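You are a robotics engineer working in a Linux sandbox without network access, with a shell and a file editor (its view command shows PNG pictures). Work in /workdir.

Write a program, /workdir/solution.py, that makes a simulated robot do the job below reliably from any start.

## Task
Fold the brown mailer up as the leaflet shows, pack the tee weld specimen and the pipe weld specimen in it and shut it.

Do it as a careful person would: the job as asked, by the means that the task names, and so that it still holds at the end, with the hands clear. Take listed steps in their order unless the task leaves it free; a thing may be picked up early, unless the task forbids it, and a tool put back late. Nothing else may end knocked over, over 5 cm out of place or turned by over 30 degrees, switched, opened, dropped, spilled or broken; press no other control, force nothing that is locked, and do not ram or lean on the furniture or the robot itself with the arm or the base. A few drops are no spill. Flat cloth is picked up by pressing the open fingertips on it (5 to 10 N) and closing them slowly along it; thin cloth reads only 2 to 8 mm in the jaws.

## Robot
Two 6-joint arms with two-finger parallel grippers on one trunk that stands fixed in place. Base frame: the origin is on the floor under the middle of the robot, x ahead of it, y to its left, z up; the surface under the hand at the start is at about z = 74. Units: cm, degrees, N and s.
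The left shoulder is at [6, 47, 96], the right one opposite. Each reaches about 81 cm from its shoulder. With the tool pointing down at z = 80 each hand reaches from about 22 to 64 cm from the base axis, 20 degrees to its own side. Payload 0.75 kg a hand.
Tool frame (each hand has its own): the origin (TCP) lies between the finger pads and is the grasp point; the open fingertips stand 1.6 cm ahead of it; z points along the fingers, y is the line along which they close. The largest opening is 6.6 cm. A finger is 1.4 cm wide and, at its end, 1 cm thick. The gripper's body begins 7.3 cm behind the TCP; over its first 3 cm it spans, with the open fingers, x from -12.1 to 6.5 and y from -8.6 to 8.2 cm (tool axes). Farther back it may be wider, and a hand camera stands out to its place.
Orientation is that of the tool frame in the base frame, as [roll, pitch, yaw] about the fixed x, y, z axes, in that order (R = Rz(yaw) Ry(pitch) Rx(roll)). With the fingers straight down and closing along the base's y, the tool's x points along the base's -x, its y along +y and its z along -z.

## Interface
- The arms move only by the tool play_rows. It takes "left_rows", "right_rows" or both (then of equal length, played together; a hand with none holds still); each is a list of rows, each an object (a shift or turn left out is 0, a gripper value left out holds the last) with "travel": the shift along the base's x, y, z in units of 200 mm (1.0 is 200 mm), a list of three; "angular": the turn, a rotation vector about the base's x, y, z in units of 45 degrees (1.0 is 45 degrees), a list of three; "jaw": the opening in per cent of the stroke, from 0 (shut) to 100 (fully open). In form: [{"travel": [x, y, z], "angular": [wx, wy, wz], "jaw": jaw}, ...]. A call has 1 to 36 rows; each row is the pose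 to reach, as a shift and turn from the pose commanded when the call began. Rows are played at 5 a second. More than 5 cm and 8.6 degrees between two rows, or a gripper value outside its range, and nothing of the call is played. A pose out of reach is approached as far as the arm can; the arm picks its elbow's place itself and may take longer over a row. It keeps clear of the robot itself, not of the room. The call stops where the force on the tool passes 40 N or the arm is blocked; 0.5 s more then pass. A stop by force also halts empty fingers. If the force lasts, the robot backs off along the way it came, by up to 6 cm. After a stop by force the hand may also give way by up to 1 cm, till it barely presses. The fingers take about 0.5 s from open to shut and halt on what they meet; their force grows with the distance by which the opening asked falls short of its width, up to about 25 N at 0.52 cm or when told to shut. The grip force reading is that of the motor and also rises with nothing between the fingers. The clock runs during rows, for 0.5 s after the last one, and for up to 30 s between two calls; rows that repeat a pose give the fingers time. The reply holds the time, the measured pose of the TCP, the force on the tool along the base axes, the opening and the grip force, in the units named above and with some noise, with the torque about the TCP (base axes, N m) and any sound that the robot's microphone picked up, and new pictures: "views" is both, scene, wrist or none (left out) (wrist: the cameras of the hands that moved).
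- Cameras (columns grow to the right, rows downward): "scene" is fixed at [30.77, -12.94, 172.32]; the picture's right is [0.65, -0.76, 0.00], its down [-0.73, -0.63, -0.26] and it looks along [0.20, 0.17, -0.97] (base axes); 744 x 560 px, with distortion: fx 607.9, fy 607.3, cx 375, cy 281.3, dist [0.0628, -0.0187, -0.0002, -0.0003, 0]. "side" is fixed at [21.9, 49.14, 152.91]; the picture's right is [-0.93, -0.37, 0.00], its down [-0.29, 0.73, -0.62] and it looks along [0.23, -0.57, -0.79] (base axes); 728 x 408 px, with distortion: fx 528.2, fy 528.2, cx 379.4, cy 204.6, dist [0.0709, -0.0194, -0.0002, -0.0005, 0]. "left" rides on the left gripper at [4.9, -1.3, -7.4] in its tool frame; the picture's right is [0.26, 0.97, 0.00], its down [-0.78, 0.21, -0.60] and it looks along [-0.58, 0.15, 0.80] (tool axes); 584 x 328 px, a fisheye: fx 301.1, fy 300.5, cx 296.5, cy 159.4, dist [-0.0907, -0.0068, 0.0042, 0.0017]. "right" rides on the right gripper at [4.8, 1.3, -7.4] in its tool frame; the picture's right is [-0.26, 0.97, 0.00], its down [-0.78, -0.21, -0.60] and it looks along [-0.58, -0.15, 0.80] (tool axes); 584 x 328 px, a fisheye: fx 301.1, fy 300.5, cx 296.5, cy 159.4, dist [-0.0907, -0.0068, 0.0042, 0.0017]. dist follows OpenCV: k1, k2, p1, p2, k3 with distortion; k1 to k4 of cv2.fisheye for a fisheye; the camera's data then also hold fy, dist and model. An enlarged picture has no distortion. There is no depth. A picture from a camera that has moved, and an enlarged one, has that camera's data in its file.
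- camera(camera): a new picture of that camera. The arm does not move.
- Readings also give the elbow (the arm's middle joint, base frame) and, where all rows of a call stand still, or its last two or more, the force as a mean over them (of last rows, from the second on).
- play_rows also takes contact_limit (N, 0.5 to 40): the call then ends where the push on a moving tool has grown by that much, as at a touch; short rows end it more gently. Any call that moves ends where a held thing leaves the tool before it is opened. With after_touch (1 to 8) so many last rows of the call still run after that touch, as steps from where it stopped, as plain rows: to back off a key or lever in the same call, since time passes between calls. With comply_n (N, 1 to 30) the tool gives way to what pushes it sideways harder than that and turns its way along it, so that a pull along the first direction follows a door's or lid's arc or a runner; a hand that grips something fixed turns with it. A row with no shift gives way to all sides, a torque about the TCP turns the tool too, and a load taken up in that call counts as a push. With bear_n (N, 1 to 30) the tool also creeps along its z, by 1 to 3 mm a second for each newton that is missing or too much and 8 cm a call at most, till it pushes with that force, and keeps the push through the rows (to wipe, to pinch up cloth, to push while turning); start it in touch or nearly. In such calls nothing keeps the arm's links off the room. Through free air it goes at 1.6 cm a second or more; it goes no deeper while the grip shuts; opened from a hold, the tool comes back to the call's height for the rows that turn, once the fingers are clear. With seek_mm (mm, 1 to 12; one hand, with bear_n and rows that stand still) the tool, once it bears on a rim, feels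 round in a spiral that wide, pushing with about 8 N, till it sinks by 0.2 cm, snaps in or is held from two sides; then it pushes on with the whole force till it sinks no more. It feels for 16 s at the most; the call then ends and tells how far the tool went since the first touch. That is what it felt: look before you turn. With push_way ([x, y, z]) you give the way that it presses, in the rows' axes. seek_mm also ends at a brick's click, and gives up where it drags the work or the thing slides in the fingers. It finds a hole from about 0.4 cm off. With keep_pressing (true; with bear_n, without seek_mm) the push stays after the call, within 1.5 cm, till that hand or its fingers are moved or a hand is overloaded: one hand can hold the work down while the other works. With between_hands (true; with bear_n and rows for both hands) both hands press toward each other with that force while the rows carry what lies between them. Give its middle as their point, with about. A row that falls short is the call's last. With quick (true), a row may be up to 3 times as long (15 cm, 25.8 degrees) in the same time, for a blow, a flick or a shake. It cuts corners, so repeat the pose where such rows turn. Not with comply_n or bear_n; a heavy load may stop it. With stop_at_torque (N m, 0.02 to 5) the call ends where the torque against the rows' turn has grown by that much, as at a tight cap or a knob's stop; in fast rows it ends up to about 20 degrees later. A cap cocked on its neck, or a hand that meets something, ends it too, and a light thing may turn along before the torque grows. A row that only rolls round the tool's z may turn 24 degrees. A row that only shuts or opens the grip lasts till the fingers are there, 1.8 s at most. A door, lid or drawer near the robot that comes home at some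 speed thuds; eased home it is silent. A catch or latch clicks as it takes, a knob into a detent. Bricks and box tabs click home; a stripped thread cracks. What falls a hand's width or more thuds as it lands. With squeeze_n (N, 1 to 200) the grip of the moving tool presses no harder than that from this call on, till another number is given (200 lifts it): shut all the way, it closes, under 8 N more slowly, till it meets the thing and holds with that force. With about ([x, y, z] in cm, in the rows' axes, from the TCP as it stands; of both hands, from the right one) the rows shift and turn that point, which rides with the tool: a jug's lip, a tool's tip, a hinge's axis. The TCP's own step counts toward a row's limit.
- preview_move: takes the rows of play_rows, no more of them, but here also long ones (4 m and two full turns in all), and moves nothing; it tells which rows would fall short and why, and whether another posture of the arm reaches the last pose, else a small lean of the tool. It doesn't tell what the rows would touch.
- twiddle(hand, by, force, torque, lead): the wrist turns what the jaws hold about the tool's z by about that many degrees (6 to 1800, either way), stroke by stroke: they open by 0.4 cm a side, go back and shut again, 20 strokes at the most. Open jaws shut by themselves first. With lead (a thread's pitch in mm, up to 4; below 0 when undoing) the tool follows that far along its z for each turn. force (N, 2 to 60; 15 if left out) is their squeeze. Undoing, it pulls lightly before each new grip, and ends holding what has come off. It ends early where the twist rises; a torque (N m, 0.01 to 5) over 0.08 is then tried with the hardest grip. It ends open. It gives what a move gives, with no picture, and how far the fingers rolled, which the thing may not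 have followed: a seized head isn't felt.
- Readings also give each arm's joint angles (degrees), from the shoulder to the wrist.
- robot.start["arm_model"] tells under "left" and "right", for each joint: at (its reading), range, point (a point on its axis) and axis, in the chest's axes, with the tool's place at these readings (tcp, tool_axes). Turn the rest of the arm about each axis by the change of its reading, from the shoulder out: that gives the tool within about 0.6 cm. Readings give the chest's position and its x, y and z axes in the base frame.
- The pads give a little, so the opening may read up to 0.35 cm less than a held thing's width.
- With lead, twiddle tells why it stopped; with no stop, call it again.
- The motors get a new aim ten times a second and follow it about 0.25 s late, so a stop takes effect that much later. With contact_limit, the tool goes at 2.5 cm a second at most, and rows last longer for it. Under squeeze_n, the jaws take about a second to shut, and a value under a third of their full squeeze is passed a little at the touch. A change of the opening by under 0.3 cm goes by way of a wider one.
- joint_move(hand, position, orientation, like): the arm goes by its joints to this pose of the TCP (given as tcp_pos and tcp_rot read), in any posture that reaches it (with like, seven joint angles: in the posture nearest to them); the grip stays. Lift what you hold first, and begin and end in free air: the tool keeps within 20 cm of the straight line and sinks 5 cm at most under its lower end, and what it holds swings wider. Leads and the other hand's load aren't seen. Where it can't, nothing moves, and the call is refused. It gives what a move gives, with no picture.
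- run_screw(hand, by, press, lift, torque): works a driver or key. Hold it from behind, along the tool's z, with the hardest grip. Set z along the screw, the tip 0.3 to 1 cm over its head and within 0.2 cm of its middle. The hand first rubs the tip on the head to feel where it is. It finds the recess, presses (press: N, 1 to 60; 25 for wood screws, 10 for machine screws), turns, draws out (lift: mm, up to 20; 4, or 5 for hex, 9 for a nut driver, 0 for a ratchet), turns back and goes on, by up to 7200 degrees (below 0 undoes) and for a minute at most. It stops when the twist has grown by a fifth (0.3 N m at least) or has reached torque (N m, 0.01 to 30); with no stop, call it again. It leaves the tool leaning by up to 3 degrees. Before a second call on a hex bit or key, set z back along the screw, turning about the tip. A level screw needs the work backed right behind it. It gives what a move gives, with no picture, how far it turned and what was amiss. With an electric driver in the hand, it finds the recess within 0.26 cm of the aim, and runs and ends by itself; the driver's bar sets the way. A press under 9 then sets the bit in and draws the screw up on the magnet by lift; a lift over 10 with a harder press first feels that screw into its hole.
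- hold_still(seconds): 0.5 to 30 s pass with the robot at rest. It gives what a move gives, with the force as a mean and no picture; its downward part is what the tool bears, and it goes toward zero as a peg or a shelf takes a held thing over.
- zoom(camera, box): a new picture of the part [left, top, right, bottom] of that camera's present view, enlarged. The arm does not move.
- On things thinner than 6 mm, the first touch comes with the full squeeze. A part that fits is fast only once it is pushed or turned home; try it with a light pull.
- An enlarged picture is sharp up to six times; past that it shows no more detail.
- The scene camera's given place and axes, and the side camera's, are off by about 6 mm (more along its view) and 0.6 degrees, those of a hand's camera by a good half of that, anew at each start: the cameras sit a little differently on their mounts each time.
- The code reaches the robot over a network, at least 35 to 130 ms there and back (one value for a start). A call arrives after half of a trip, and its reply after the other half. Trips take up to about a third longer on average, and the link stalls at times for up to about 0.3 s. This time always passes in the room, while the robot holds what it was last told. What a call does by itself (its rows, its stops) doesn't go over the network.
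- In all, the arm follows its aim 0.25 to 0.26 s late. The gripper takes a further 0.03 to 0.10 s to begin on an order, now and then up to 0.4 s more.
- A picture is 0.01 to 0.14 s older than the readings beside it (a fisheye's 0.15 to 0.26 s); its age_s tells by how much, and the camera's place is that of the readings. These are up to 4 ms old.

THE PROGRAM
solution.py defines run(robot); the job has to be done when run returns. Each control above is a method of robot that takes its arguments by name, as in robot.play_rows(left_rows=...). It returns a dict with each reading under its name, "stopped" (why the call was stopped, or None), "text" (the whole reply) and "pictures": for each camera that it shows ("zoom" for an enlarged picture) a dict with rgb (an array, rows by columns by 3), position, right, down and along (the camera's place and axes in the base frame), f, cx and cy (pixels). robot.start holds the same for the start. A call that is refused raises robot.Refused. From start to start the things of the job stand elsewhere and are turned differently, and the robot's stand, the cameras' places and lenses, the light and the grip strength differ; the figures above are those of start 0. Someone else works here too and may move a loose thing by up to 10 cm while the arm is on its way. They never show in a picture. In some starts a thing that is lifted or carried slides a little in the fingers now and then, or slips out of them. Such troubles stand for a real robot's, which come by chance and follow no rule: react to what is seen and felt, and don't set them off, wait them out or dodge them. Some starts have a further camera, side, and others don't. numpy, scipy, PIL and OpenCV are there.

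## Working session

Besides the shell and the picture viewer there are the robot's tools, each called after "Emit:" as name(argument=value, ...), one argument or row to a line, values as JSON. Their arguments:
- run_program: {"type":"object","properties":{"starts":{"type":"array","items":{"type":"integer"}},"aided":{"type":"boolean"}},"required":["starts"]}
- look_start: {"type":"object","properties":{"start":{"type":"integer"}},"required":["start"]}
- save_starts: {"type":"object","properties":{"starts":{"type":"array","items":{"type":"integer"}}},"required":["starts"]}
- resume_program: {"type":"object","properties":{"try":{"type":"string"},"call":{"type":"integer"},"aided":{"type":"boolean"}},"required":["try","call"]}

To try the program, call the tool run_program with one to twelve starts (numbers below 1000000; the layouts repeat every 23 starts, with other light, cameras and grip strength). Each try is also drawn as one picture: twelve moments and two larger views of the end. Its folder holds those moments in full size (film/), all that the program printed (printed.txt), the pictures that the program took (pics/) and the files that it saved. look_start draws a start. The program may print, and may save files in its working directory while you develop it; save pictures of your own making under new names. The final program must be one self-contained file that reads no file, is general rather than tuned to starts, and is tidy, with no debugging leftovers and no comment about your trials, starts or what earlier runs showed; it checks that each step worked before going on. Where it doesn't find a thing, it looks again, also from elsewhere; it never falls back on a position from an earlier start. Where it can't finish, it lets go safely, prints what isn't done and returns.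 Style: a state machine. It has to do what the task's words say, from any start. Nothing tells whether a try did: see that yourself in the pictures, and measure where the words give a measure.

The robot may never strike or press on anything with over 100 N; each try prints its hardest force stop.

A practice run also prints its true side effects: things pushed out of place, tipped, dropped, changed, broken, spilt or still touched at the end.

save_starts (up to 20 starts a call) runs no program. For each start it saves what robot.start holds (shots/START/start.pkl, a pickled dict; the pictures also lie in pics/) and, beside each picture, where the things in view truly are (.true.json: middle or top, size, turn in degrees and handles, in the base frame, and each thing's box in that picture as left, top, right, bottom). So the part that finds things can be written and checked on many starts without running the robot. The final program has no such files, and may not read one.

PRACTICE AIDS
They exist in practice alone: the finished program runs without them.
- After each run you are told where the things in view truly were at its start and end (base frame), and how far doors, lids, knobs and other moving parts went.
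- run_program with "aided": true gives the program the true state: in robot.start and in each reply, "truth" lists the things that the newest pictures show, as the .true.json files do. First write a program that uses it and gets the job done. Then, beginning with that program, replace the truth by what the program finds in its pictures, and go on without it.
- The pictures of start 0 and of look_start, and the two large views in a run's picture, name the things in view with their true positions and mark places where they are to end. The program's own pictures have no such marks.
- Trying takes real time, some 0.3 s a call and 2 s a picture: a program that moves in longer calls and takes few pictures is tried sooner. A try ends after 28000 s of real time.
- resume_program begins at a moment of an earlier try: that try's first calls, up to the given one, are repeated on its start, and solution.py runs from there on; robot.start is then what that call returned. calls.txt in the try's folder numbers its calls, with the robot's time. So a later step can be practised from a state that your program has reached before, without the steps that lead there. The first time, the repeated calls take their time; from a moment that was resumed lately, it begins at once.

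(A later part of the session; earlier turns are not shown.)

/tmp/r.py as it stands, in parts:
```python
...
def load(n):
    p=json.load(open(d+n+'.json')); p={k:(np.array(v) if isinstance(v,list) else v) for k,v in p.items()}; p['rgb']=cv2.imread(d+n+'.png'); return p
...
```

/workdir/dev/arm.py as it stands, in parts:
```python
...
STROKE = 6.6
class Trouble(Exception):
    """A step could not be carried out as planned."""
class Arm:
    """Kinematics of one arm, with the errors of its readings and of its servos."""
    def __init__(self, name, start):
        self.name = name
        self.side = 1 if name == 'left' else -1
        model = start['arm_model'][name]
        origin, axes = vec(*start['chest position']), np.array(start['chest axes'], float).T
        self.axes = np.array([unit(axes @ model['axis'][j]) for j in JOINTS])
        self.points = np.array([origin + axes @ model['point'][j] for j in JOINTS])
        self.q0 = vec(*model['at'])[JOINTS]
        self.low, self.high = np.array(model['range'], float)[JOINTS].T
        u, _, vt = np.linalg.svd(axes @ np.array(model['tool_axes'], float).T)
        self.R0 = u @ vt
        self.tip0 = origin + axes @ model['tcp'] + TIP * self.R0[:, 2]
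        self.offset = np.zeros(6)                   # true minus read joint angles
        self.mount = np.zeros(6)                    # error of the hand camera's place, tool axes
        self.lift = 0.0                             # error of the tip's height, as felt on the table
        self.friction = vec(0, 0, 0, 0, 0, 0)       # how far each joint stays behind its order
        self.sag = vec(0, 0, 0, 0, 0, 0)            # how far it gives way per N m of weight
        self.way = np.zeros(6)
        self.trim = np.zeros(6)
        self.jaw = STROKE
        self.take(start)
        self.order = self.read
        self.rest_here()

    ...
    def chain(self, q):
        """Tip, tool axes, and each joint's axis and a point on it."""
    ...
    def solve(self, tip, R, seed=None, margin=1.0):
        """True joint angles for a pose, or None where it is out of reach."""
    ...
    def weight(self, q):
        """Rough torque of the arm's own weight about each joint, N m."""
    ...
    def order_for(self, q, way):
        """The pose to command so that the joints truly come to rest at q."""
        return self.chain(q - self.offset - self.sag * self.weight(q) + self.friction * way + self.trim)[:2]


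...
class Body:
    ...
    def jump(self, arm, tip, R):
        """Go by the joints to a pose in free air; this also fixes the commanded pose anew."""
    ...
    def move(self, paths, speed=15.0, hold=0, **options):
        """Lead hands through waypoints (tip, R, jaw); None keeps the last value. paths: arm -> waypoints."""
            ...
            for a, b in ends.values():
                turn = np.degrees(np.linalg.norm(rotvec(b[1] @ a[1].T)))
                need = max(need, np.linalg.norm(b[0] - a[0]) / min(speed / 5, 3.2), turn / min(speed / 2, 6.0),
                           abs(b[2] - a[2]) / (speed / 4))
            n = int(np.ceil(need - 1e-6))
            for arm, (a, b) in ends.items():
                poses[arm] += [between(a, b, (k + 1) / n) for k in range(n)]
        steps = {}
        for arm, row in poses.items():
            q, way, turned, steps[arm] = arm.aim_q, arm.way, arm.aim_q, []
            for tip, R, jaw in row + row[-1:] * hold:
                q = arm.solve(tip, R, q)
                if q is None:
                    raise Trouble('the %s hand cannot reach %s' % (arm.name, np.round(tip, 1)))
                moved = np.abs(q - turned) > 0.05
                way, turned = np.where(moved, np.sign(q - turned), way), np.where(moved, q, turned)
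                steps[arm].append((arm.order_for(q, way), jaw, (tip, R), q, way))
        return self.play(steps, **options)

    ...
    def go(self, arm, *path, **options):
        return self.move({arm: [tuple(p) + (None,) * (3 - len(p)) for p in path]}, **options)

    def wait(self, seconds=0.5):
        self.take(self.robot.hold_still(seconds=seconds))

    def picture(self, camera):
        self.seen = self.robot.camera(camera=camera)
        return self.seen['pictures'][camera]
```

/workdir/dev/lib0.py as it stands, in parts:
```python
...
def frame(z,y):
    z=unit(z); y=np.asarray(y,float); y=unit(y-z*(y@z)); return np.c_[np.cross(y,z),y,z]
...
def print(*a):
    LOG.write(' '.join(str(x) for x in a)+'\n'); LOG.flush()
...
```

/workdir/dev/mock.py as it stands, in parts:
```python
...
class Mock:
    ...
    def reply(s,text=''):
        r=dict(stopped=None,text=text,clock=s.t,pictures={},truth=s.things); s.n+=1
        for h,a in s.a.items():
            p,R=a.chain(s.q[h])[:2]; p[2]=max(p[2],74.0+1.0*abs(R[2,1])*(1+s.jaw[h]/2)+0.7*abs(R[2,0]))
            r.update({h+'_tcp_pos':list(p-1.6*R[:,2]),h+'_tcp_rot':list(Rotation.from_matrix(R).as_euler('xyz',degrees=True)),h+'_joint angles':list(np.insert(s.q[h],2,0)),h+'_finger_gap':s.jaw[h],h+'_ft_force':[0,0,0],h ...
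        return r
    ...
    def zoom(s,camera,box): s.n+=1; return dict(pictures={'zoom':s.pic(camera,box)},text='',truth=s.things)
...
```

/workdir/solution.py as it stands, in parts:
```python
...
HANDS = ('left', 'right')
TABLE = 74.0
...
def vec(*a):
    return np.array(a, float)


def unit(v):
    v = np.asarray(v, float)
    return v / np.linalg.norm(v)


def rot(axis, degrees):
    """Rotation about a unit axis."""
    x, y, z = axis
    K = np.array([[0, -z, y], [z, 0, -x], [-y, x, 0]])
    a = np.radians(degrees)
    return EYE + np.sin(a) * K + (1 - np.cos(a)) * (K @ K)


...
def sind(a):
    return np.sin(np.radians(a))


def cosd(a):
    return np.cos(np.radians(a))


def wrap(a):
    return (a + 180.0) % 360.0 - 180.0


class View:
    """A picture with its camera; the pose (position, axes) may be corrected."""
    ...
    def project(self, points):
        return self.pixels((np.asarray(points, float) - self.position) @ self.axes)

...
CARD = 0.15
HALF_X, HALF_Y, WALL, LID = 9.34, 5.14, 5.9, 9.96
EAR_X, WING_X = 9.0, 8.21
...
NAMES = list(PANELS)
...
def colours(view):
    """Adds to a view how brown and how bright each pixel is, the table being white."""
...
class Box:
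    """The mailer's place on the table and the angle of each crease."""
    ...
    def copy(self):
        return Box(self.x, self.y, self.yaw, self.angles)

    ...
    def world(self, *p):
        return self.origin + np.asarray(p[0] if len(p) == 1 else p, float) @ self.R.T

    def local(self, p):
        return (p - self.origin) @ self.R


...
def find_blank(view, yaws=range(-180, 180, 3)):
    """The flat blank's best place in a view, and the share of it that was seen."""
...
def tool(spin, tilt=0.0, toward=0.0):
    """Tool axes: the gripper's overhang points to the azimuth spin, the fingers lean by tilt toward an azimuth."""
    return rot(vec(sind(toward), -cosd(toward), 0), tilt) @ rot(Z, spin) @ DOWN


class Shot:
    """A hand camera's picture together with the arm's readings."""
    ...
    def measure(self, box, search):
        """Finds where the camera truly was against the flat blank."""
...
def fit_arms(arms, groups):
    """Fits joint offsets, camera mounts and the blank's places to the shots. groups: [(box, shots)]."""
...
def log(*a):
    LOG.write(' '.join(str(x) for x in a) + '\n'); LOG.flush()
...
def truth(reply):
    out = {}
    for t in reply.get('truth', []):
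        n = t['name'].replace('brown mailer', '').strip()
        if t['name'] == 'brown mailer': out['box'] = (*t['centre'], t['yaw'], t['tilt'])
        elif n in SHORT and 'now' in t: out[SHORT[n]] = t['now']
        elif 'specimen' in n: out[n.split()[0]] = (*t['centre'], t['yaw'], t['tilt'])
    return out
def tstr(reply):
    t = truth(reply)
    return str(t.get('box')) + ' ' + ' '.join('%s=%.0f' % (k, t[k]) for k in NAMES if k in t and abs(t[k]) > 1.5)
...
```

```bash
cd /workdir && python3 - <<'E'
s=open('dev/arm.py').read()
s=s.replace('''        self.friction = vec(0, 0, 0, 0, 0, 0)       # how far each joint stays behind its order
        self.sag = vec(0, 0, 0, 0, 0, 0)            # how far it gives way per N m of weight
        self.way = np.zeros(6)
        self.trim = np.zeros(6)
''','''        self.way = np.zeros(6)                      # the way each joint last turned
        self.trim = np.zeros(6)                     # what the servo model leaves over, here and now
''')
s=s.replace('''        return self.chain(q - self.offset - self.sag * self.weight(q) + self.friction * way + self.trim)[:2]
''','''        load = self.weight(q)
        sag = vec(0, 0.43, 0, 0, 0, 0) + vec(0, 0.09, 0.17, 0.15, 0.3, 0) * load
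        friction = vec(0.1, 0.03, 0, 0.05, 0.1, 0.12) + vec(0, 0.1, 0.11, 0.2, 0.2, 0) * np.abs(load)
        return self.chain(q - self.offset - sag + friction * way + self.trim)[:2]

    def error(self):
        return self.pose()[0] - self.aim[0]
''')
s=s.replace('''    def wait(self''','''    def settle(self, *arms, within=0.12):
        """In free air, corrects what the servos fall short of their aim."""
        self.wait()
        for _ in range(3):
            steps = {}
            for arm in arms:
                q = arm.solve(*arm.pose(), margin=-5)
                if q is None or np.linalg.norm(arm.error()) < within:
                    continue
                short = np.clip(arm.aim_q - q, -0.7, 0.7)
                short[np.abs(short) < 0.06] = 0
                arm.trim += 0.8 * short
                way = np.where(short != 0, np.sign(short), arm.way)
                steps[arm] = [(arm.order_for(arm.aim_q, way), arm.jaw, arm.aim, arm.aim_q, way)] * 3
            if not steps:
                break
            self.play(steps)

    def wait(self''')
s=s.replace('''        for arm, row in poses.items():
            q, way''','''        for arm, row in poses.items():
            if np.linalg.norm(row[-1][0] - arm.aim[0]) > 12:
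                arm.trim[:] = 0
            q, way''')
open('dev/arm.py','w').write(s)
E
cat > dev/task.py <<'E'


# ---------------------------------------------------------------- the job

OPEN = STROKE
HOME_Q = vec(55, 20, 75, 0, 85, 55)
CALIBRATION = ((0, 0, 0, 27), (-45, 10, -50, 24), (-80, 25, -90, 22), (-165, 15, -70, 24), (-110, 0, 0, 22),
               (70, 15, -70, 24), (0, 35, -90, 22), (0, 20, -10, 20), (20, 0, 0, 18), (-30, 40, -120, 20))


def clearance(R, jaw):
    """How far the lowest corner of the fingers lies under their middle."""
    return abs(R[2, 1]) * (1.0 + jaw / 2) + abs(R[2, 0]) * 0.7


class Job(Body):
    """Places and azimuths are given in the box frame for the right side; s = -1 mirrors them."""

    def __init__(self, robot):
        super().__init__(robot)
        self.box = None

    def hand(self, s):
        return self.right if s > 0 else self.left

    def at(self, s, x, y, z):
        return self.box.world(s * x, y, z)

    def facing(self, s, spin, tilt=0.0, toward=0.0):
        return self.box.R @ (tool(spin, tilt, toward) if s > 0 else tool(180 - spin, tilt, 180 - toward))

    def park_pose(self, arm):
        return vec(30, 38 * arm.side, 92), tool(0), OPEN

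    # ------------------------------------------------------------ finding and calibrating

    def survey(self):
        for arm in self.arms.values():
            self.jump(arm, *self.park_pose(arm)[:2])
        self.box, share = find_blank(colours(View(self.picture('scene'))))
        if share < 0.4:
            raise Trouble('the flat mailer was not found')

    def calibrate(self):
        shots = []
        for arm in (self.left, self.right):
            s, count = arm.side, 0
            for spin, tilt, toward, height in CALIBRATION:
                R = tool(spin * s, tilt, toward * s)
                sight = R @ unit((-0.58, 0.15 * s, 0.8))
                tip = self.box.world(-4 * s, 3, 0) - sight * height / max(-sight[2], 0.6) - R @ vec(4.9, 0, -9)
                tip[0], tip[2] = np.clip(tip[0], 28, 42), max(tip[2], TABLE + 8)
                while arm.solve(tip, R, HOME_Q, 5) is None and tip[1] * s < 40:
                    tip[1] += 2 * s
                self.go(arm, (tip, R))
                self.wait(0.7)
                shot = Shot(arm, self.picture(arm.name))
                if shot.measure(self.box, search=True):
                    shots.append(shot)
                    count += 1
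            self.go(arm, self.park_pose(arm))
            if count < 6:
                raise Trouble('the %s hand saw too little of the mailer' % arm.name)
        fit_arms([self.left, self.right], [(self.box, shots)])

    # ------------------------------------------------------------ touching

    def press(self, spots, depth=0.5, level=CARD):
        """Sets hands down on the card or the table. spots: arm -> (point on the table, R, jaw)."""
        def pose(arm, height):
            point, R, jaw = spots[arm]
            return point + (level + clearance(R, jaw) + height) * Z, R, jaw
        self.move({arm: [pose(arm, 3), pose(arm, 0.8)] for arm in spots})
        self.settle(*spots)
        self.move({arm: [pose(arm, -depth)] for arm in spots}, speed=2.5, hold=1)
        return {arm: arm.pose()[0][2] - pose(arm, 0)[0][2] for arm in spots}

    def rise(self, *arms, by=4.0):
        self.move({arm: [(arm.aim[0] + by * Z, None, None)] for arm in arms}, speed=8)

    def drag(self, goal, grips):
        """Slides the mailer to goal with both hands pressing on it. grips: arm -> (x, y) in the box frame."""
        start = self.box
        turn = wrap(goal.yaw - start.yaw)
        stages = [Box(start.x + f * (goal.x - start.x), start.y + f * (goal.y - start.y), start.yaw + f * turn)
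                  for f in np.linspace(0, 1, 2 + int(abs(turn) / 8))]
        paths = {}
        for arm, spot in grips.items():
            for tilt in (0, 12, 24, 36, None):
                if tilt is None:
                    raise Trouble('the %s hand cannot follow the mailer' % arm.name)
                R = tool(0, tilt, -55 * arm.side)
                path = [(b.world(*spot, 0), R, 0.0) for b in stages]
                if all(arm.solve(p, R, HOME_Q, 8) is not None for p, _, _ in path):
                    break
            paths[arm] = path
        self.move({arm: [(path[0][0] + 10 * Z, *path[0][1:])] for arm, path in paths.items()})
        felt = self.press({arm: path[0] for arm, path in paths.items()})
        self.note('drag pressed', felt.values())
        self.move({arm: [(vec(p[0], p[1], arm.aim[0][2]), R, jaw) for p, R, jaw in path[1:]]
                   for arm, path in paths.items()}, speed=5, hold=2)
        self.note('dragged')
        self.rise(*grips, by=10)
        self.box = Box(goal.x, goal.y, goal.yaw, start.angles)

    def peel(self, arm, hinge, out, width, R, to):
        """Raises a flap that lies flat: a finger presses on its edge and takes it along by friction."""
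        def pose(reach, height):
            return hinge + (reach + 1.0) * out + (height + clearance(R, 0)) * Z, R, 0.0
        felt = self.press({arm: (hinge + (width + 1.5) * out, R, 0.0)}, depth=0.45, level=0)[arm]
        floor = np.clip(felt, -0.15, 0.3)
        self.note('peel touched', felt)
        self.go(arm, pose(width + 0.3, floor - 0.2), pose(width - 0.8, floor - 0.15), speed=2.5, hold=1)
        self.note('peel pushed')
        for a in [a for a in (15, 30, 45, 60, 75, 90, 105) if a <= to]:
            reach = width - np.interp(a, (15, 45, 75), (0.8, 0.6, 0.2))
            self.go(arm, pose(reach * cosd(a), reach * sind(a) - np.interp(a, (30, 90), (0, 1.2))), speed=4)
            self.note('peel', a)

    # ------------------------------------------------------------ steps

    def square_up(self):
        goal = Box(min(self.box.x, 34.0), 0, -90)
        self.drag(goal, {self.left: (-14, 0), self.right: (14, 0)})
        self.look()

    def lift_wing(self):
        hold = self.facing(1, 135, 25, 45)
        R = self.facing(1, 90, 21, 72)
        self.move({self.left: [(self.at(1, -6, 16.7, 6), hold, 0)], self.right: [(self.at(1, 15, 16.7, 6), R, 0)]})
        self.note('holder', self.press({self.left: (self.at(1, -6, 16.7, 0), hold, 0)}).values())
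        self.peel(self.right, self.at(1, WING_X, 16.7, 0), self.box.R @ X, 4.94, R, 75)
        self.go(self.right, (self.at(1, 14, 16.7, 5.5),), (self.at(1, 14, 16.7, 9),), speed=8)
        self.rise(self.left)
        self.box.angles['wingR'] = 35
        self.look()

    def lift_lid(self):
        hold = self.facing(1, 135, 30, 20)
        self.move({self.left: [(self.at(1, -7, -1, 8), hold, 0)],
                   self.right: [(self.at(1, 9.5, 17, 9), self.facing(1, 90, 25, 90), OPEN)]})
        self.note('holder', self.press({self.left: (self.at(1, -7, -1, 0), hold, 0)}).values())

        def pose(angle, x=WING_X, jaw=0.0):
            R = self.facing(1, 90, np.interp(angle, (0, 40, 100), (25, 25, 45)), 90)
            grip = self.at(1, x, HALF_Y + 11.5 * cosd(angle) - 3.4 * sind(angle), 11.5 * sind(angle) + 3.4 * cosd(angle))
            return grip + 1.2 * R[:, 2], R, jaw
        self.go(self.right, pose(0, 10.0, OPEN), speed=8)
        self.settle(self.right)
        self.go(self.right, pose(0, WING_X, 2.0), pose(0), speed=6, hold=2, squeeze_n=6)
        self.note('wing gripped')
        for a in (10, 30, 60, 80, 100):
            self.go(self.right, *[pose(b) for b in np.arange(a - (10 if a == 10 else 30 if a == 60 else 20), a + 1, 5)[1:]], speed=6)
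            self.note('lid', a)
        self.go(self.right, *[pose(b) for b in range(95, 50, -5)], speed=8)
        self.go(self.right, pose(55, 10, OPEN), squeeze_n=200)
        self.note('let go')
        self.go(self.right, (self.right.aim[0] - 6 * self.right.aim[1][:, 2],))
        self.rise(self.left)
        self.box.angles.update(back=50, wingR=44)
        self.look()
E
cat > dev/dj.py <<'E'


import os
TAG = ['']
class DevJob(Job):
    nlook = 0
    def note(self, *a):
        a = [list(np.round(list(x), 2)) if hasattr(x, '__iter__') and not isinstance(x, str) else round(x, 2) if isinstance(x, float) else x for x in a]
        o = ' '.join(str(x).replace('np.float64', '') for x in a) + ' t%.0f #%d ' % (self.reply['clock'], self.robot.n)
        for arm in self.arms.values():
            if arm.pose()[0][2] < 100 and abs(self.box.local(arm.pose()[0])[0]) < 26 and self.moved.get(arm.name, True) :
                o += '%s%s e%s F%s g%.1f ' % (arm.name[0], self.box.local(arm.pose()[0]), arm.error() @ self.box.R, np.round(vec(*self.reply[arm.name + '_ft_force']) @ self.box.R).astype(int), arm.gap)
        self.moved = dict(left=False, right=False)
        log(o + '| ' + tstr(self.reply))
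    moved = {}
    def play(self, steps, **k):
        for a in steps: self.moved[a.name] = True
        return super().play(steps, **k)
    def true_box(self, reply):
        t = truth(reply)
        if 'MOCK' in globals(): MOCK.box = self.box.copy(); return
        g = self.gauge
        p = g[0] @ vec(*t['box'][:3]) + g[1]
        self.box.x, self.box.y, self.box.yaw = p[0], p[1], t['box'][3] + g[2]
        for k in NAMES:
            if k in t: self.box.angles[k] = t[k]
    def calibrate(self):
        super().calibrate()
        t = truth(self.seen)['box']; d = self.box.yaw - t[3]; D = rot(Z, d)
        self.gauge = (D, self.box.origin - D @ vec(t[0], t[1], 74), d)
        log('cal', [(a.offset, a.mount) for a in self.arms.values()], self.box.origin, self.box.yaw, t)
    def look_pose(self, s):
        return self.at(s, 22, -4.5, 19), self.facing(s, 160, 25, 160), OPEN
    def look(self):
        if 'MOCK' in globals(): MOCK.box = self.box.copy()
        self.move({self.hand(s): [self.look_pose(s)] for s in (1, -1)})
        self.wait(0.7)
        rec = dict(expect=self.box.copy().__dict__, views=[], truth={})
        for arm in self.arms.values():
            sh = Shot(arm, self.picture(arm.name)); sh.view.light = sh.view.brown = None
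            rec['views'].append(sh.view.__dict__); rec['truth'].update(truth(self.seen)); self.true_box(self.seen)
        v = View(self.robot.start['pictures']['scene']) if 'scene' in self.robot.start['pictures'] else self.scene0
        self.scene0 = v
        c = v.project(self.box.world(0, 3, 4)); r = 30 * v.f[0] / np.linalg.norm(self.box.origin - v.position)
        z = self.robot.zoom(camera='scene', box=[int(max(0, c[0] - r)), int(max(0, c[1] - r)), int(min(v.w, c[0] + r)), int(min(v.h, c[1] + r))])
        rec['views'].append(View(z['pictures']['zoom']).__dict__); rec['truth'].update(truth(z)); self.true_box(z)
        rec['box'] = self.box.copy().__dict__
        pickle.dump(rec, open('look%03d.pkl' % self.robot.n, 'wb'))
        log('LOOK #%d' % self.robot.n, rec['truth'].get('box'), ' '.join('%s=%.0f' % (k, v) for k, v in self.box.angles.items() if abs(v) > 1.5))
    def save(self, name):
        d = {k: v for k, v in self.__dict__.items() if k not in ('robot', 'reply', 'seen', 'arms', 'left', 'right', 'box')}
        pickle.dump((self.robot.n, {k: (v.__dict__, 'View') if isinstance(v, View) else v for k, v in d.items()}, {h: a.__dict__ for h, a in self.arms.items()}, self.box and self.box.__dict__), open('state_%s.pkl' % name, 'wb'))
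        log('== done', name, 'call', self.robot.n, 't', self.reply['clock'])

class Counter:
    def __init__(self, robot): self.r = robot; self.n = 0; self.start = robot.start; self.Refused = robot.Refused
    def __getattr__(self, k):
        def f(**a):
            out = getattr(self.r, k)(**a); self.n += 1
            if out.get('stopped') or 'out of reach' in out.get('text', ''): log('!! #%d' % self.n, out.get('stopped'), [l for l in out['text'].split('\n') if 'reach' in l])
            return out
        return f

def run(robot):
    robot = Counter(robot)
    try:
        if RESUME:
            import base64, zlib
            n, d, arms, box = pickle.loads(zlib.decompress(base64.b64decode(RESUME)))
            job = DevJob.__new__(DevJob); job.robot = robot; robot.n = n; job.arms = {}
            for k, v in d.items():
                if isinstance(v, tuple) and len(v) == 2 and isinstance(v[1], str) and v[1] == 'View': o = View.__new__(View); o.__dict__ = v[0]; v = o
                setattr(job, k, v)
            for h in HANDS: job.arms[h] = Arm.__new__(Arm); job.arms[h].__dict__ = arms[h]
            job.left, job.right = job.arms['left'], job.arms['right']
            job.box = Box(0, 0, 0); job.box.__dict__ = box; job.reply = dict(clock=0)
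            if 'MOCK' in globals():
                for h, a in job.arms.items(): MOCK.cmd[h] = a.order; MOCK.q[h] = a.q
        else:
            job = DevJob(robot)
        for step in STEPS:
            TAG[0] = step
            eval('job.' + step + ('' if '(' in step else '()')); job.save(step.replace('(', '_').replace(')', '').replace(',', '_'))
    except Exception:
        log(traceback.format_exc()[-900:])
E
cat > dev/mk.py <<'E'
"""mk.py [RUNDIR:STATE] step... -> solution.py (dev build)"""
import sys,glob,pickle,base64,zlib,ast,os
os.chdir('/workdir'); a=sys.argv[1:]; res=''
if ':' in a[0]:
    r,st=a.pop(0).split(':'); d=sorted(glob.glob(f'runs/{r}*'))[0]; D=pickle.load(open(f'{d}/state_{st}.pkl','rb'))
    def strip(x):
        if isinstance(x,dict): return {k:(None if k in('rgb','light','brown') else strip(v)) for k,v in x.items()}
        if isinstance(x,tuple): return tuple(strip(v) for v in x)
        return x
    D=strip(D); res=base64.b64encode(zlib.compress(pickle.dumps(D))).decode(); print('resume',os.path.basename(d),'call',D[0])
parts=[p for p in 'geo arm see cali fit items task task2 task3 dbg dj'.split() if os.path.exists(f'dev/{p}.py')]
s=''.join(open(f'dev/{p}.py').read() for p in parts)+f'\nRESUME={res!r}\nSTEPS={a!r}\n'; ast.parse(s); open('solution.py','w').write(s)
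E
python3 dev/mk.py survey calibrate square_up lift_wing lift_lid && python3 dev/mock.py 14 && cut -c1-200 w/mock/log.txt
```

```text
calls 132 pictures 30 time 161
== done survey call 3 t 4
cal [(array([ 0.07, -0.04,  0.06, -0.03, -0.03,  0.09]), array([-0.1 ,  0.01,  0.09, -0.01,  0.07, -0.  ])), (array([ 0.07, -0.05,  0.07, -0.03, -0.04,  0.1 ]), array([-0.1 , -0.01,  0.1 ,  0.02,  0.0
== done calibrate call 65 t 80.20000000000005
drag pressed [(-0.14), (-0.13)] t89 #72 l[-14.04   0.1    0.01] e[-0.04  0.1   0.36] F[0 0 0] g0.0 r[14.05  0.1   0.02] e[0.05 0.1  0.37] F[0 0 0] g0.0 | (36.5, -0.2, 74.1, -88.0, 0) 
dragged t90 #73 l[-13.79  -1.65   0.74] e[0.48 0.32 1.09] F[0 0 0] g0.0 r[13.25 -2.59  0.74] e[-0.45  0.35  1.09] F[0 0 0] g0.0 | (36.5, -0.2, 74.1, -88.0, 0) 
LOOK #79 (36.5, -0.2, 74.1, -88.0, 0) 
== done square_up call 79 t 96.10000000000002
holder [(-0.05)] t106 #86 l[-5.8  17.17  0.53] e[0.2  0.47 0.45] F[0 0 0] g0.0 r[14.7  17.23  6.8 ] e[-0.3   0.53  0.8 ] F[0 0 0] g0.0 | (36.5, -0.2, 74.1, -88.0, 0) 
peel touched 0.02 t112 #92 r[14.47 17.14  0.37] e[-0.18  0.44  0.47] F[0 0 0] g0.0 | (36.5, -0.2, 74.1, -88.0, 0) 
peel pushed t114 #93 r[13.05 16.94  0.56] e[-0.3   0.24  0.35] F[0 0 0] g0.0 | (36.5, -0.2, 74.1, -88.0, 0) 
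peel 15 t115 #94 r[12.51 17.35  3.44] e[-0.7   0.65  2.02] F[0 0 0] g0.0 | (36.5, -0.2, 74.1, -88.0, 0) 
peel 30 t116 #95 r[12.2  17.32  4.51] e[-0.68  0.62  2.04] F[0 0 0] g0.0 | (36.5, -0.2, 74.1, -88.0, 0) 
peel 45 t117 #96 r[11.97 16.93  3.5 ] e[-0.31  0.23  0.38] F[0 0 0] g0.0 | (36.5, -0.2, 74.1, -88.0, 0) 
peel 60 t118 #97 r[11.17 16.92  4.07] e[-0.31  0.22  0.39] F[0 0 0] g0.0 | (36.5, -0.2, 74.1, -88.0, 0) 
peel 75 t118 #98 r[10.13 16.91  4.43] e[-0.31  0.21  0.4 ] F[0 0 0] g0.0 | (36.5, -0.2, 74.1, -88.0, 0) 
LOOK #105 (36.5, -0.2, 74.1, -88.0, 0) wingR=35
== done lift_wing call 105 t 126.20000000000002
holder [(-0.14)] t137 #112 l[-7.04 -0.84  0.61] e[-0.04  0.16  0.36] F[0 0 0] g0.0 r[ 9.04 17.36  9.91] e[-0.46  0.36  0.91] F[0 0 0] g6.6 | (36.5, -0.2, 74.1, -88.0, 0) 
wing gripped t144 #118 r[ 7.8  17.28  2.72] e[-0.41  0.13  0.41] F[0 0 0] g0.0 | (36.5, -0.2, 74.1, -88.0, 0) 
lid 10 t145 #119 r[ 7.74 16.56  6.02] e[-0.47  0.18  1.76] F[0 0 0] g0.0 | (36.5, -0.2, 74.1, -88.0, 0) 
lid 30 t146 #120 r[ 7.85 14.04  9.27] e[-0.36  0.13  1.66] F[0 0 0] g0.0 | (36.5, -0.2, 74.1, -88.0, 0) 
lid 60 t148 #121 r[ 7.85  8.64 12.05] e[-0.36  0.07  1.42] F[0 0 0] g0.0 | (36.5, -0.2, 74.1, -88.0, 0) 
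lid 80 t150 #122 r[ 7.96  4.57 12.23] e[-0.25  0.03  1.25] F[0 0 0] g0.0 | (36.5, -0.2, 74.1, -88.0, 0) 
lid 100 t151 #123 r[8.22 0.59 9.97] e[ 0.01 -0.05  0.08] F[0 0 0] g0.0 | (36.5, -0.2, 74.1, -88.0, 0) 
let go t154 #125 r[ 9.77  9.77 11.72] e[-0.23  0.22  1.39] F[0 0 0] g6.6 | (36.5, -0.2, 74.1, -88.0, 0) 
LOOK #132 (36.5, -0.2, 74.1, -88.0, 0) back=50 wingR=44
== done lift_lid call 132 t 161.20000000000002
```

```bash
cd /workdir; ls; ls dev; wc -l dev/*.py solution.py
```

```text
dev
pics
runs
shots
solution.py
start0
w
arm.py
cal.py
cal2.py
cal3.py
cal4.py
cal5.py
cali.py
dbg.py
dj.py
e1.py
e2.py
e3.py
e4.py
geo.py
lay.py
lib0.py
mk.py
mk.sh
mock.py
mont.py
see.py
t_cal.py
t_find.py
t_lag.py
task.py
   226 dev/arm.py
    56 dev/cal.py
    46 dev/cal2.py
    36 dev/cal3.py
    33 dev/cal4.py
    24 dev/cal5.py
    73 dev/cali.py
    23 dev/dbg.py
    85 dev/dj.py
    20 dev/e1.py
    21 dev/e2.py
    20 dev/e3.py
    25 dev/e4.py
   211 dev/geo.py
    15 dev/lay.py
   109 dev/lib0.py
    12 dev/mk.py
    55 dev/mock.py
    17 dev/mont.py
   132 dev/see.py
    24 dev/t_cal.py
     9 dev/t_find.py
    16 dev/t_lag.py
   161 dev/task.py
   914 solution.py
  2363 total
```

```bash
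cd /workdir; cat dev/geo.py dev/arm.py
```

```text
import time
import cv2
import numpy as np
from scipy.optimize import least_squares
from scipy.spatial.transform import Rotation

HANDS = ('left', 'right')
TABLE = 74.0
EYE = np.eye(3)
X, Y, Z = EYE


# ---------------------------------------------------------------- geometry

def vec(*a):
    return np.array(a, float)


def unit(v):
    v = np.asarray(v, float)
    return v / np.linalg.norm(v)


def rot(axis, degrees):
    """Rotation about a unit axis."""
    x, y, z = axis
    K = np.array([[0, -z, y], [z, 0, -x], [-y, x, 0]])
    a = np.radians(degrees)
    return EYE + np.sin(a) * K + (1 - np.cos(a)) * (K @ K)


def rot_of(v):
    return Rotation.from_rotvec(v).as_matrix()


def rotvec(R):
    return Rotation.from_matrix(R).as_rotvec()


def from_euler(angles):
    return Rotation.from_euler('xyz', angles, degrees=True).as_matrix()


def sind(a):
    return np.sin(np.radians(a))


def cosd(a):
    return np.cos(np.radians(a))


def wrap(a):
    return (a + 180.0) % 360.0 - 180.0


class View:
    """A picture with its camera; the pose (position, axes) may be corrected."""

    def __init__(self, picture):
        self.rgb = picture['rgb']
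        self.h, self.w = self.rgb.shape[:2]
        self.position = vec(*picture['position'])
        axes = np.array([picture['right'], picture['down'], picture['along']], float).T
        u, _, vt = np.linalg.svd(axes)
        self.axes = u @ vt
        self.f = vec(picture['f'], picture.get('fy') or picture['f'])
        self.c = vec(picture['cx'], picture['cy'])
        self.fisheye = picture.get('model') == 'fisheye'
        self.dist = picture.get('dist')

    def pixels(self, d):
        """Pixels of points given in the camera's axes."""
        k = self.dist
        if self.fisheye:
            r = np.maximum(np.hypot(d[..., 0], d[..., 1]), 1e-9)
            t = np.minimum(np.arctan2(r, d[..., 2]), 1.7)
            t2 = t * t
            s = t * (1 + t2 * (k[0] + t2 * (k[1] + t2 * (k[2] + t2 * k[3])))) / r
        else:
            s = 1 / np.maximum(d[..., 2], 0.5)
            if k is not None:
                r2 = np.minimum((d[..., 0] ** 2 + d[..., 1] ** 2) * s * s, 1.5)
                s = s * (1 + r2 * (k[0] + r2 * (k[1] + r2 * k[4])))
        return self.c + self.f * d[..., :2] * s[..., None]

    def project(self, points):
        return self.pixels((np.asarray(points, float) - self.position) @ self.axes)

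    def rays(self, pixels):
        """Unit directions, in the base frame, of the rays through pixels."""
        m = (np.asarray(pixels, float) - self.c) / self.f
        rd = np.maximum(np.linalg.norm(m, axis=-1), 1e-9)
        k, r = self.dist, rd
        for _ in range(8 if k is not None else 0):
            r2 = r * r
            last = r2 * (k[2] + r2 * k[3]) if self.fisheye else r2 * k[4]
            r = rd / (1 + r2 * (k[0] + r2 * (k[1] + last)))
        t = r if self.fisheye else np.arctan(r)
        d = np.concatenate([m * (np.sin(t) / rd)[..., None], np.cos(t)[..., None]], -1)
        return d @ self.axes.T

    def on_plane(self, pixels, z):
        d = self.rays(pixels)
        return self.position + d * ((z - self.position[2]) / np.minimum(d[..., 2], -1e-3))[..., None]

    def inside(self, pixels, margin=0):
        return ((pixels[..., 0] >= margin) & (pixels[..., 0] <= self.w - 1 - margin)
                & (pixels[..., 1] >= margin) & (pixels[..., 1] <= self.h - 1 - margin))


def sample(image, pixels):
    p = np.asarray(pixels, np.float32)
    flat = p.reshape(-1, p.shape[-2], 2) if p.ndim > 2 else p[None]
    out = cv2.remap(image, flat[..., 0], flat[..., 1], cv2.INTER_LINEAR, borderMode=cv2.BORDER_REPLICATE)
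    return out.reshape(p.shape[:-1] + image.shape[2:])


# ---------------------------------------------------------------- the mailer's blank
# Box frame: origin on the table under the floor's middle, x along the floor's long side, y toward the lid.

CARD = 0.15
HALF_X, HALF_Y, WALL, LID = 9.34, 5.14, 5.9, 9.96
EAR_X, WING_X = 9.0, 8.21
SIDES = (('R', 1), ('L', -1))


def make_panels():
    """name -> (parent, hinge point, hinge axis, outline); a positive angle folds up and inward."""
    def both(half):
        return half + [(-x, y) for x, y in half[::-1]]

    def arc(cx, cy, r, a0, a1, n):
        return [(cx + r * cosd(a), cy + r * sind(a)) for a in np.linspace(a0, a1, n)]

    panels = {
        'floor': (None, None, None, both([(9.34, -5.14), (9.34, 5.14)])),
        'front': ('floor', (0, -5.14), -X, [(-9.0, -5.14), (-9.0, -11.0)] + arc(0, -11.0, 1.1, 180, 0, 5)
                  + [(9.0, -11.0), (9.0, -5.14)]),
        'back': ('floor', (0, 5.14), X, both([(9.0, 5.14), (9.0, 11.04)])),
        'lid': ('back', (0, 11.04), X, both([(8.21, 11.04), (8.21, 21.0)])),
        'tuck': ('lid', (0, 21.0), X, both([(7.74, 21.0)] + arc(5.54, 23.97, 2.2, 0, 90, 4))),
    }
    ear = [(9.0, 5.47), (13.3, 5.47), (13.72, 5.9), (13.72, 9.22), (11.25, 10.66), (9.0, 10.83)]
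    wing = [(8.21, 11.33), (9.05, 11.43), (9.87, 11.78), (10.5, 12.2), (11.6, 13.25), (12.42, 14.3),
            (13.15, 15.52), (13.15, 18.48), (8.21, 20.33)]
    inner = [(15.89, -4.83), (21.6, -4.53), (21.6, -1.0), (21.9, -0.75), (21.9, 0.75), (21.6, 1.0),
             (21.6, 4.53), (15.89, 4.83)]
    for name, s in SIDES:
        def side(parent, x, outline, flip=1):
            return parent, (s * x, 0), -s * Y, [(s * a, flip * b) for a, b in outline][::s * flip]
        panels['fear' + name] = side('front', 9.0, ear, -1)
        panels['bear' + name] = side('back', 9.0, ear)
        panels['wing' + name] = side('lid', 8.21, wing)
        panels['outer' + name] = side('floor', 9.34, [(9.34, -5.28), (15.23, -5.28), (15.23, 5.28), (9.34, 5.28)])
        panels['top' + name] = side('outer' + name, 15.23, [(15.23, -4.87), (15.89, -4.87), (15.89, 4.87), (15.23, 4.87)])
        panels['inner' + name] = side('top' + name, 15.89, inner)
    return panels


PANELS = make_panels()
NAMES = list(PANELS)
MID = 0.09


def placements(angles):
    """name -> (R, t) that take a panel's flat coordinates to the box frame."""
    out = {}
    for name, (parent, point, axis, _) in PANELS.items():
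        if parent is None:
            out[name] = (EYE, vec(0, 0, MID))
            continue
        Rp, tp = out[parent]
        R = rot(axis, angles.get(name, 0.0))
        p = vec(*point, 0)
        out[name] = (Rp @ R, tp + Rp @ (p - R @ p))
    return out


def edge_points(outline, spacing):
    """Points along an outline with their outward normals."""
    points, normals = [], []
    poly = np.array(outline, float)
    for a, b in zip(poly, np.roll(poly, -1, 0)):
        length = np.linalg.norm(b - a)
        n = max(1, int(round(length / spacing)))
        d = (b - a) / length
        for f in (np.arange(n) + 0.5) / n:
            points.append([*(a + (b - a) * f), 0])
            normals.append([d[1], -d[0], 0])
    return np.array(points), np.array(normals)


def within(outline, points):
    """Which of the plane's points lie inside an outline."""
    a = np.array(outline, float)
    b = np.roll(a, -1, 0)
    x, y = points[:, :1], points[:, 1:2]
    crosses = (a[:, 1] > y) != (b[:, 1] > y)
    at = a[:, 0] + (y - a[:, 1]) * (b[:, 0] - a[:, 0]) / np.where(b[:, 1] == a[:, 1], 1e-9, b[:, 1] - a[:, 1])
    return (crosses & (x < at)).sum(1) % 2 == 1


def flat_rim(spacing):
    """The flat blank's outer edge: points and normals."""
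    parts = [edge_points(p[3], spacing) for p in PANELS.values()]
    points, normals = (np.concatenate(a) for a in zip(*parts))
    free = np.ones(len(points), bool)
    for panel in PANELS.values():
        for d in (0.1, 0.5, 0.9):
            free &= ~within(panel[3], points + d * normals)
    return points[free], normals[free]


# ---------------------------------------------------------------- arms
# A hand's pose is (tip, R): the point between the fingers' ends and the tool's axes, both as they truly are.

JOINTS = [0, 1, 3, 4, 5, 6]
TIP = 1.6
STROKE = 6.6


class Trouble(Exception):
    """A step could not be carried out as planned."""


class Arm:
    """Kinematics of one arm, with the errors of its readings and of its servos."""

    def __init__(self, name, start):
        self.name = name
        self.side = 1 if name == 'left' else -1
        model = start['arm_model'][name]
        origin, axes = vec(*start['chest position']), np.array(start['chest axes'], float).T
        self.axes = np.array([unit(axes @ model['axis'][j]) for j in JOINTS])
        self.points = np.array([origin + axes @ model['point'][j] for j in JOINTS])
        self.q0 = vec(*model['at'])[JOINTS]
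        self.low, self.high = np.array(model['range'], float)[JOINTS].T
        u, _, vt = np.linalg.svd(axes @ np.array(model['tool_axes'], float).T)
        self.R0 = u @ vt
        self.tip0 = origin + axes @ model['tcp'] + TIP * self.R0[:, 2]
        self.offset = np.zeros(6)                   # true minus read joint angles
        self.mount = np.zeros(6)                    # error of the hand camera's place, tool axes
        self.lift = 0.0                             # error of the tip's height, as felt on the table
        self.way = np.zeros(6)                      # the way each joint last turned
        self.trim = np.zeros(6)                     # what the servo model leaves over, here and now
        self.jaw = STROKE
        self.take(start)
        self.order = self.read
        self.rest_here()

    def take(self, reply):
        R = from_euler(reply[self.name + '_tcp_rot'])
        self.read = (vec(*reply[self.name + '_tcp_pos']) + TIP * R[:, 2], R)
        self.q = vec(*reply[self.name + '_joint angles'])[JOINTS]
        self.gap = reply[self.name + '_finger_gap']

    def rest_here(self):
        self.aim_q = self.q + self.offset
        self.aim = self.pose()

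    def chain(self, q):
        """Tip, tool axes, and each joint's axis and a point on it."""
        R, t = EYE, np.zeros(3)
        axes, points = np.empty((6, 3)), np.empty((6, 3))
        for j in range(6):
            axes[j], points[j] = R @ self.axes[j], R @ self.points[j] + t
            R = R @ rot(self.axes[j], q[j] - self.q0[j])
            t = points[j] - R @ self.points[j]
        return R @ self.tip0 + t, R @ self.R0, axes, points

    def correction(self, q, offset):
        """The rigid move (R, t) that takes a read place of the hand to the true one."""
        p0, R0 = self.chain(q)[:2]
        p1, R1 = self.chain(q + offset)[:2]
        D = R1 @ R0.T
        return D, p1 - D @ p0

    def pose(self):
        D, t = self.correction(self.q, self.offset)
        return D @ self.read[0] + t + self.lift * Z, D @ self.read[1]

    def solve(self, tip, R, seed=None, margin=1.0):
        """True joint angles for a pose, or None where it is out of reach."""
        q = (self.aim_q if seed is None else seed).copy()
        for _ in range(40):
            p, Rq, axes, points = self.chain(q)
            error = np.r_[tip - self.lift * Z - p, 15 * rotvec(R @ Rq.T)]
            if np.abs(error).max() < 0.003:
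                read = q - self.offset
                ok = np.all(read > self.low + margin) and np.all(read < self.high - margin) and read[2] > 20
                return q if ok else None
            J = np.r_[np.cross(axes, p - points).T, 15 * axes.T]
            step = np.degrees(np.linalg.solve(J.T @ J + 0.05 * np.eye(6), J.T @ error))
            q += step * min(1, 20 / np.abs(step).max())
        return None

    def weight(self, q):
        """Rough torque of the arm's own weight about each joint, N m."""
        p, R, axes, points = self.chain(q)
        masses = ((0.8, (points[1] + points[2]) / 2, 1), (0.45, (points[2] + points[3]) / 2, 2),
                  (0.4, (points[3] + points[4]) / 2, 3), (0.7, p + R @ vec(-1, 0, -11.6), 5))
        torque = np.zeros(6)
        for m, centre, last in masses:
            n = last + 1
            torque[:n] += (axes[:n] * np.cross(centre - points[:n], -0.098 * m * Z)).sum(1)
        return torque

    def order_for(self, q, way):
        """The pose to command so that the joints truly come to rest at q."""
        load = self.weight(q)
        sag = vec(0, 0.43, 0, 0, 0, 0) + vec(0, 0.09, 0.17, 0.15, 0.3, 0) * load
        friction = vec(0.1, 0.03, 0, 0.05, 0.1, 0.12) + vec(0, 0.1, 0.11, 0.2, 0.2, 0) * np.abs(load)
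        return self.chain(q - self.offset - sag + friction * way + self.trim)[:2]

    def error(self):
        return self.pose()[0] - self.aim[0]


def between(a, b, f):
    """The waypoint (tip, R, jaw) that lies the fraction f from a to b."""
    return a[0] + (b[0] - a[0]) * f, rot_of(rotvec(b[1] @ a[1].T) * f) @ a[1], a[2] + (b[2] - a[2]) * f


class Body:
    """Both arms and the cameras."""

    def __init__(self, robot):
        self.robot = robot
        self.reply = robot.start
        self.arms = {h: Arm(h, robot.start) for h in HANDS}
        self.left, self.right = self.arms['left'], self.arms['right']

    def take(self, reply):
        self.reply = reply
        for arm in self.arms.values():
            arm.take(reply)
        return reply

    def jump(self, arm, tip, R):
        """Go by the joints to a pose in free air; this also fixes the commanded pose anew."""
        like = vec(55, 20, 75, 0, 85, 55)
        q = arm.solve(tip, R, like)
        if q is None:
            raise Trouble('the %s hand cannot reach its place' % arm.name)
        arm.trim[:] = 0
        arm.way = np.sign(q - arm.aim_q)
        p, Ro = arm.order_for(q, arm.way)
        self.take(self.robot.joint_move(
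            hand=arm.name, position=(p - TIP * Ro[:, 2]).tolist(), like=np.insert(q, 2, 0).tolist(),
            orientation=Rotation.from_matrix(Ro).as_euler('xyz', degrees=True).tolist()))
        arm.order, arm.aim, arm.aim_q = (p, Ro), (tip, R), q
        if self.reply['stopped']:
            arm.order = arm.read
            arm.rest_here()
            raise Trouble('the %s arm was stopped on its way' % arm.name)

    def move(self, paths, speed=15.0, hold=0, **options):
        """Lead hands through waypoints (tip, R, jaw); None keeps the last value. paths: arm -> waypoints."""
        keys = {}
        for arm, path in paths.items():
            keys[arm] = [(*arm.aim, arm.jaw)]
            for point in path:
                keys[arm].append(tuple(old if new is None else new for new, old in zip(point, keys[arm][-1])))
        legs = max(len(k) for k in keys.values())
        poses = {arm: [] for arm in keys}
        for i in range(1, legs):
            ends = {arm: (k[min(i - 1, len(k) - 1)], k[min(i, len(k) - 1)]) for arm, k in keys.items()}
            need = 1
            for a, b in ends.values():
                turn = np.degrees(np.linalg.norm(rotvec(b[1] @ a[1].T)))
                need = max(need, np.linalg.norm(b[0] - a[0]) / min(speed / 5, 3.2), turn / min(speed / 2, 6.0),
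                           abs(b[2] - a[2]) / (speed / 4))
            n = int(np.ceil(need - 1e-6))
            for arm, (a, b) in ends.items():
                poses[arm] += [between(a, b, (k + 1) / n) for k in range(n)]
        steps = {}
        for arm, row in poses.items():
            if np.linalg.norm(row[-1][0] - arm.aim[0]) > 12:
                arm.trim[:] = 0
            q, way, turned, steps[arm] = arm.aim_q, arm.way, arm.aim_q, []
            for tip, R, jaw in row + row[-1:] * hold:
                q = arm.solve(tip, R, q)
                if q is None:
                    raise Trouble('the %s hand cannot reach %s' % (arm.name, np.round(tip, 1)))
                moved = np.abs(q - turned) > 0.05
                way, turned = np.where(moved, np.sign(q - turned), way), np.where(moved, q, turned)
                steps[arm].append((arm.order_for(q, way), jaw, (tip, R), q, way))
        return self.play(steps, **options)

    def play(self, steps, **options):
        count = len(next(iter(steps.values())))
        size = int(np.ceil(count / np.ceil(count / 36)))
        for i in range(0, count, size):
            rows = {}
            for arm, part in steps.items():
                p0, R0 = arm.order
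                rows[arm.name + '_rows'] = [
                    dict(travel=((p - TIP * R[:, 2] - p0 + TIP * R0[:, 2]) / 20).tolist(),
                         angular=(np.degrees(rotvec(R @ R0.T)) / 45).tolist(),
                         jaw=float(np.clip(100 * jaw / STROKE, 0, 100))) for (p, R), jaw, *_ in part[i:i + size]]
            reply = self.take(self.robot.play_rows(**rows, **options))
            for arm, part in steps.items():
                arm.order, arm.jaw, arm.aim, arm.aim_q, arm.way = part[i:i + size][-1]
            if reply['stopped'] or 'out of reach' in reply['text']:
                for arm in steps:
                    arm.rest_here()
                    arm.order = arm.read if reply['stopped'] else arm.order_for(arm.aim_q, arm.way)
                raise Trouble(reply['stopped'] or 'a pose was out of reach')
        return self.reply

    def go(self, arm, *path, **options):
        return self.move({arm: [tuple(p) + (None,) * (3 - len(p)) for p in path]}, **options)

    def settle(self, *arms, within=0.12):
        """In free air, corrects what the servos fall short of their aim."""
        self.wait()
        for _ in range(3):
            steps = {}
            for arm in arms:
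                q = arm.solve(*arm.pose(), margin=-5)
                if q is None or np.linalg.norm(arm.error()) < within:
                    continue
                short = np.clip(arm.aim_q - q, -0.7, 0.7)
                short[np.abs(short) < 0.06] = 0
                arm.trim += 0.8 * short
                way = np.where(short != 0, np.sign(short), arm.way)
                steps[arm] = [(arm.order_for(arm.aim_q, way), arm.jaw, arm.aim, arm.aim_q, way)] * 3
            if not steps:
                break
            self.play(steps)

    def wait(self, seconds=0.5):
        self.take(self.robot.hold_still(seconds=seconds))

    def picture(self, camera):
        self.seen = self.robot.camera(camera=camera)
        return self.seen['pictures'][camera]
```

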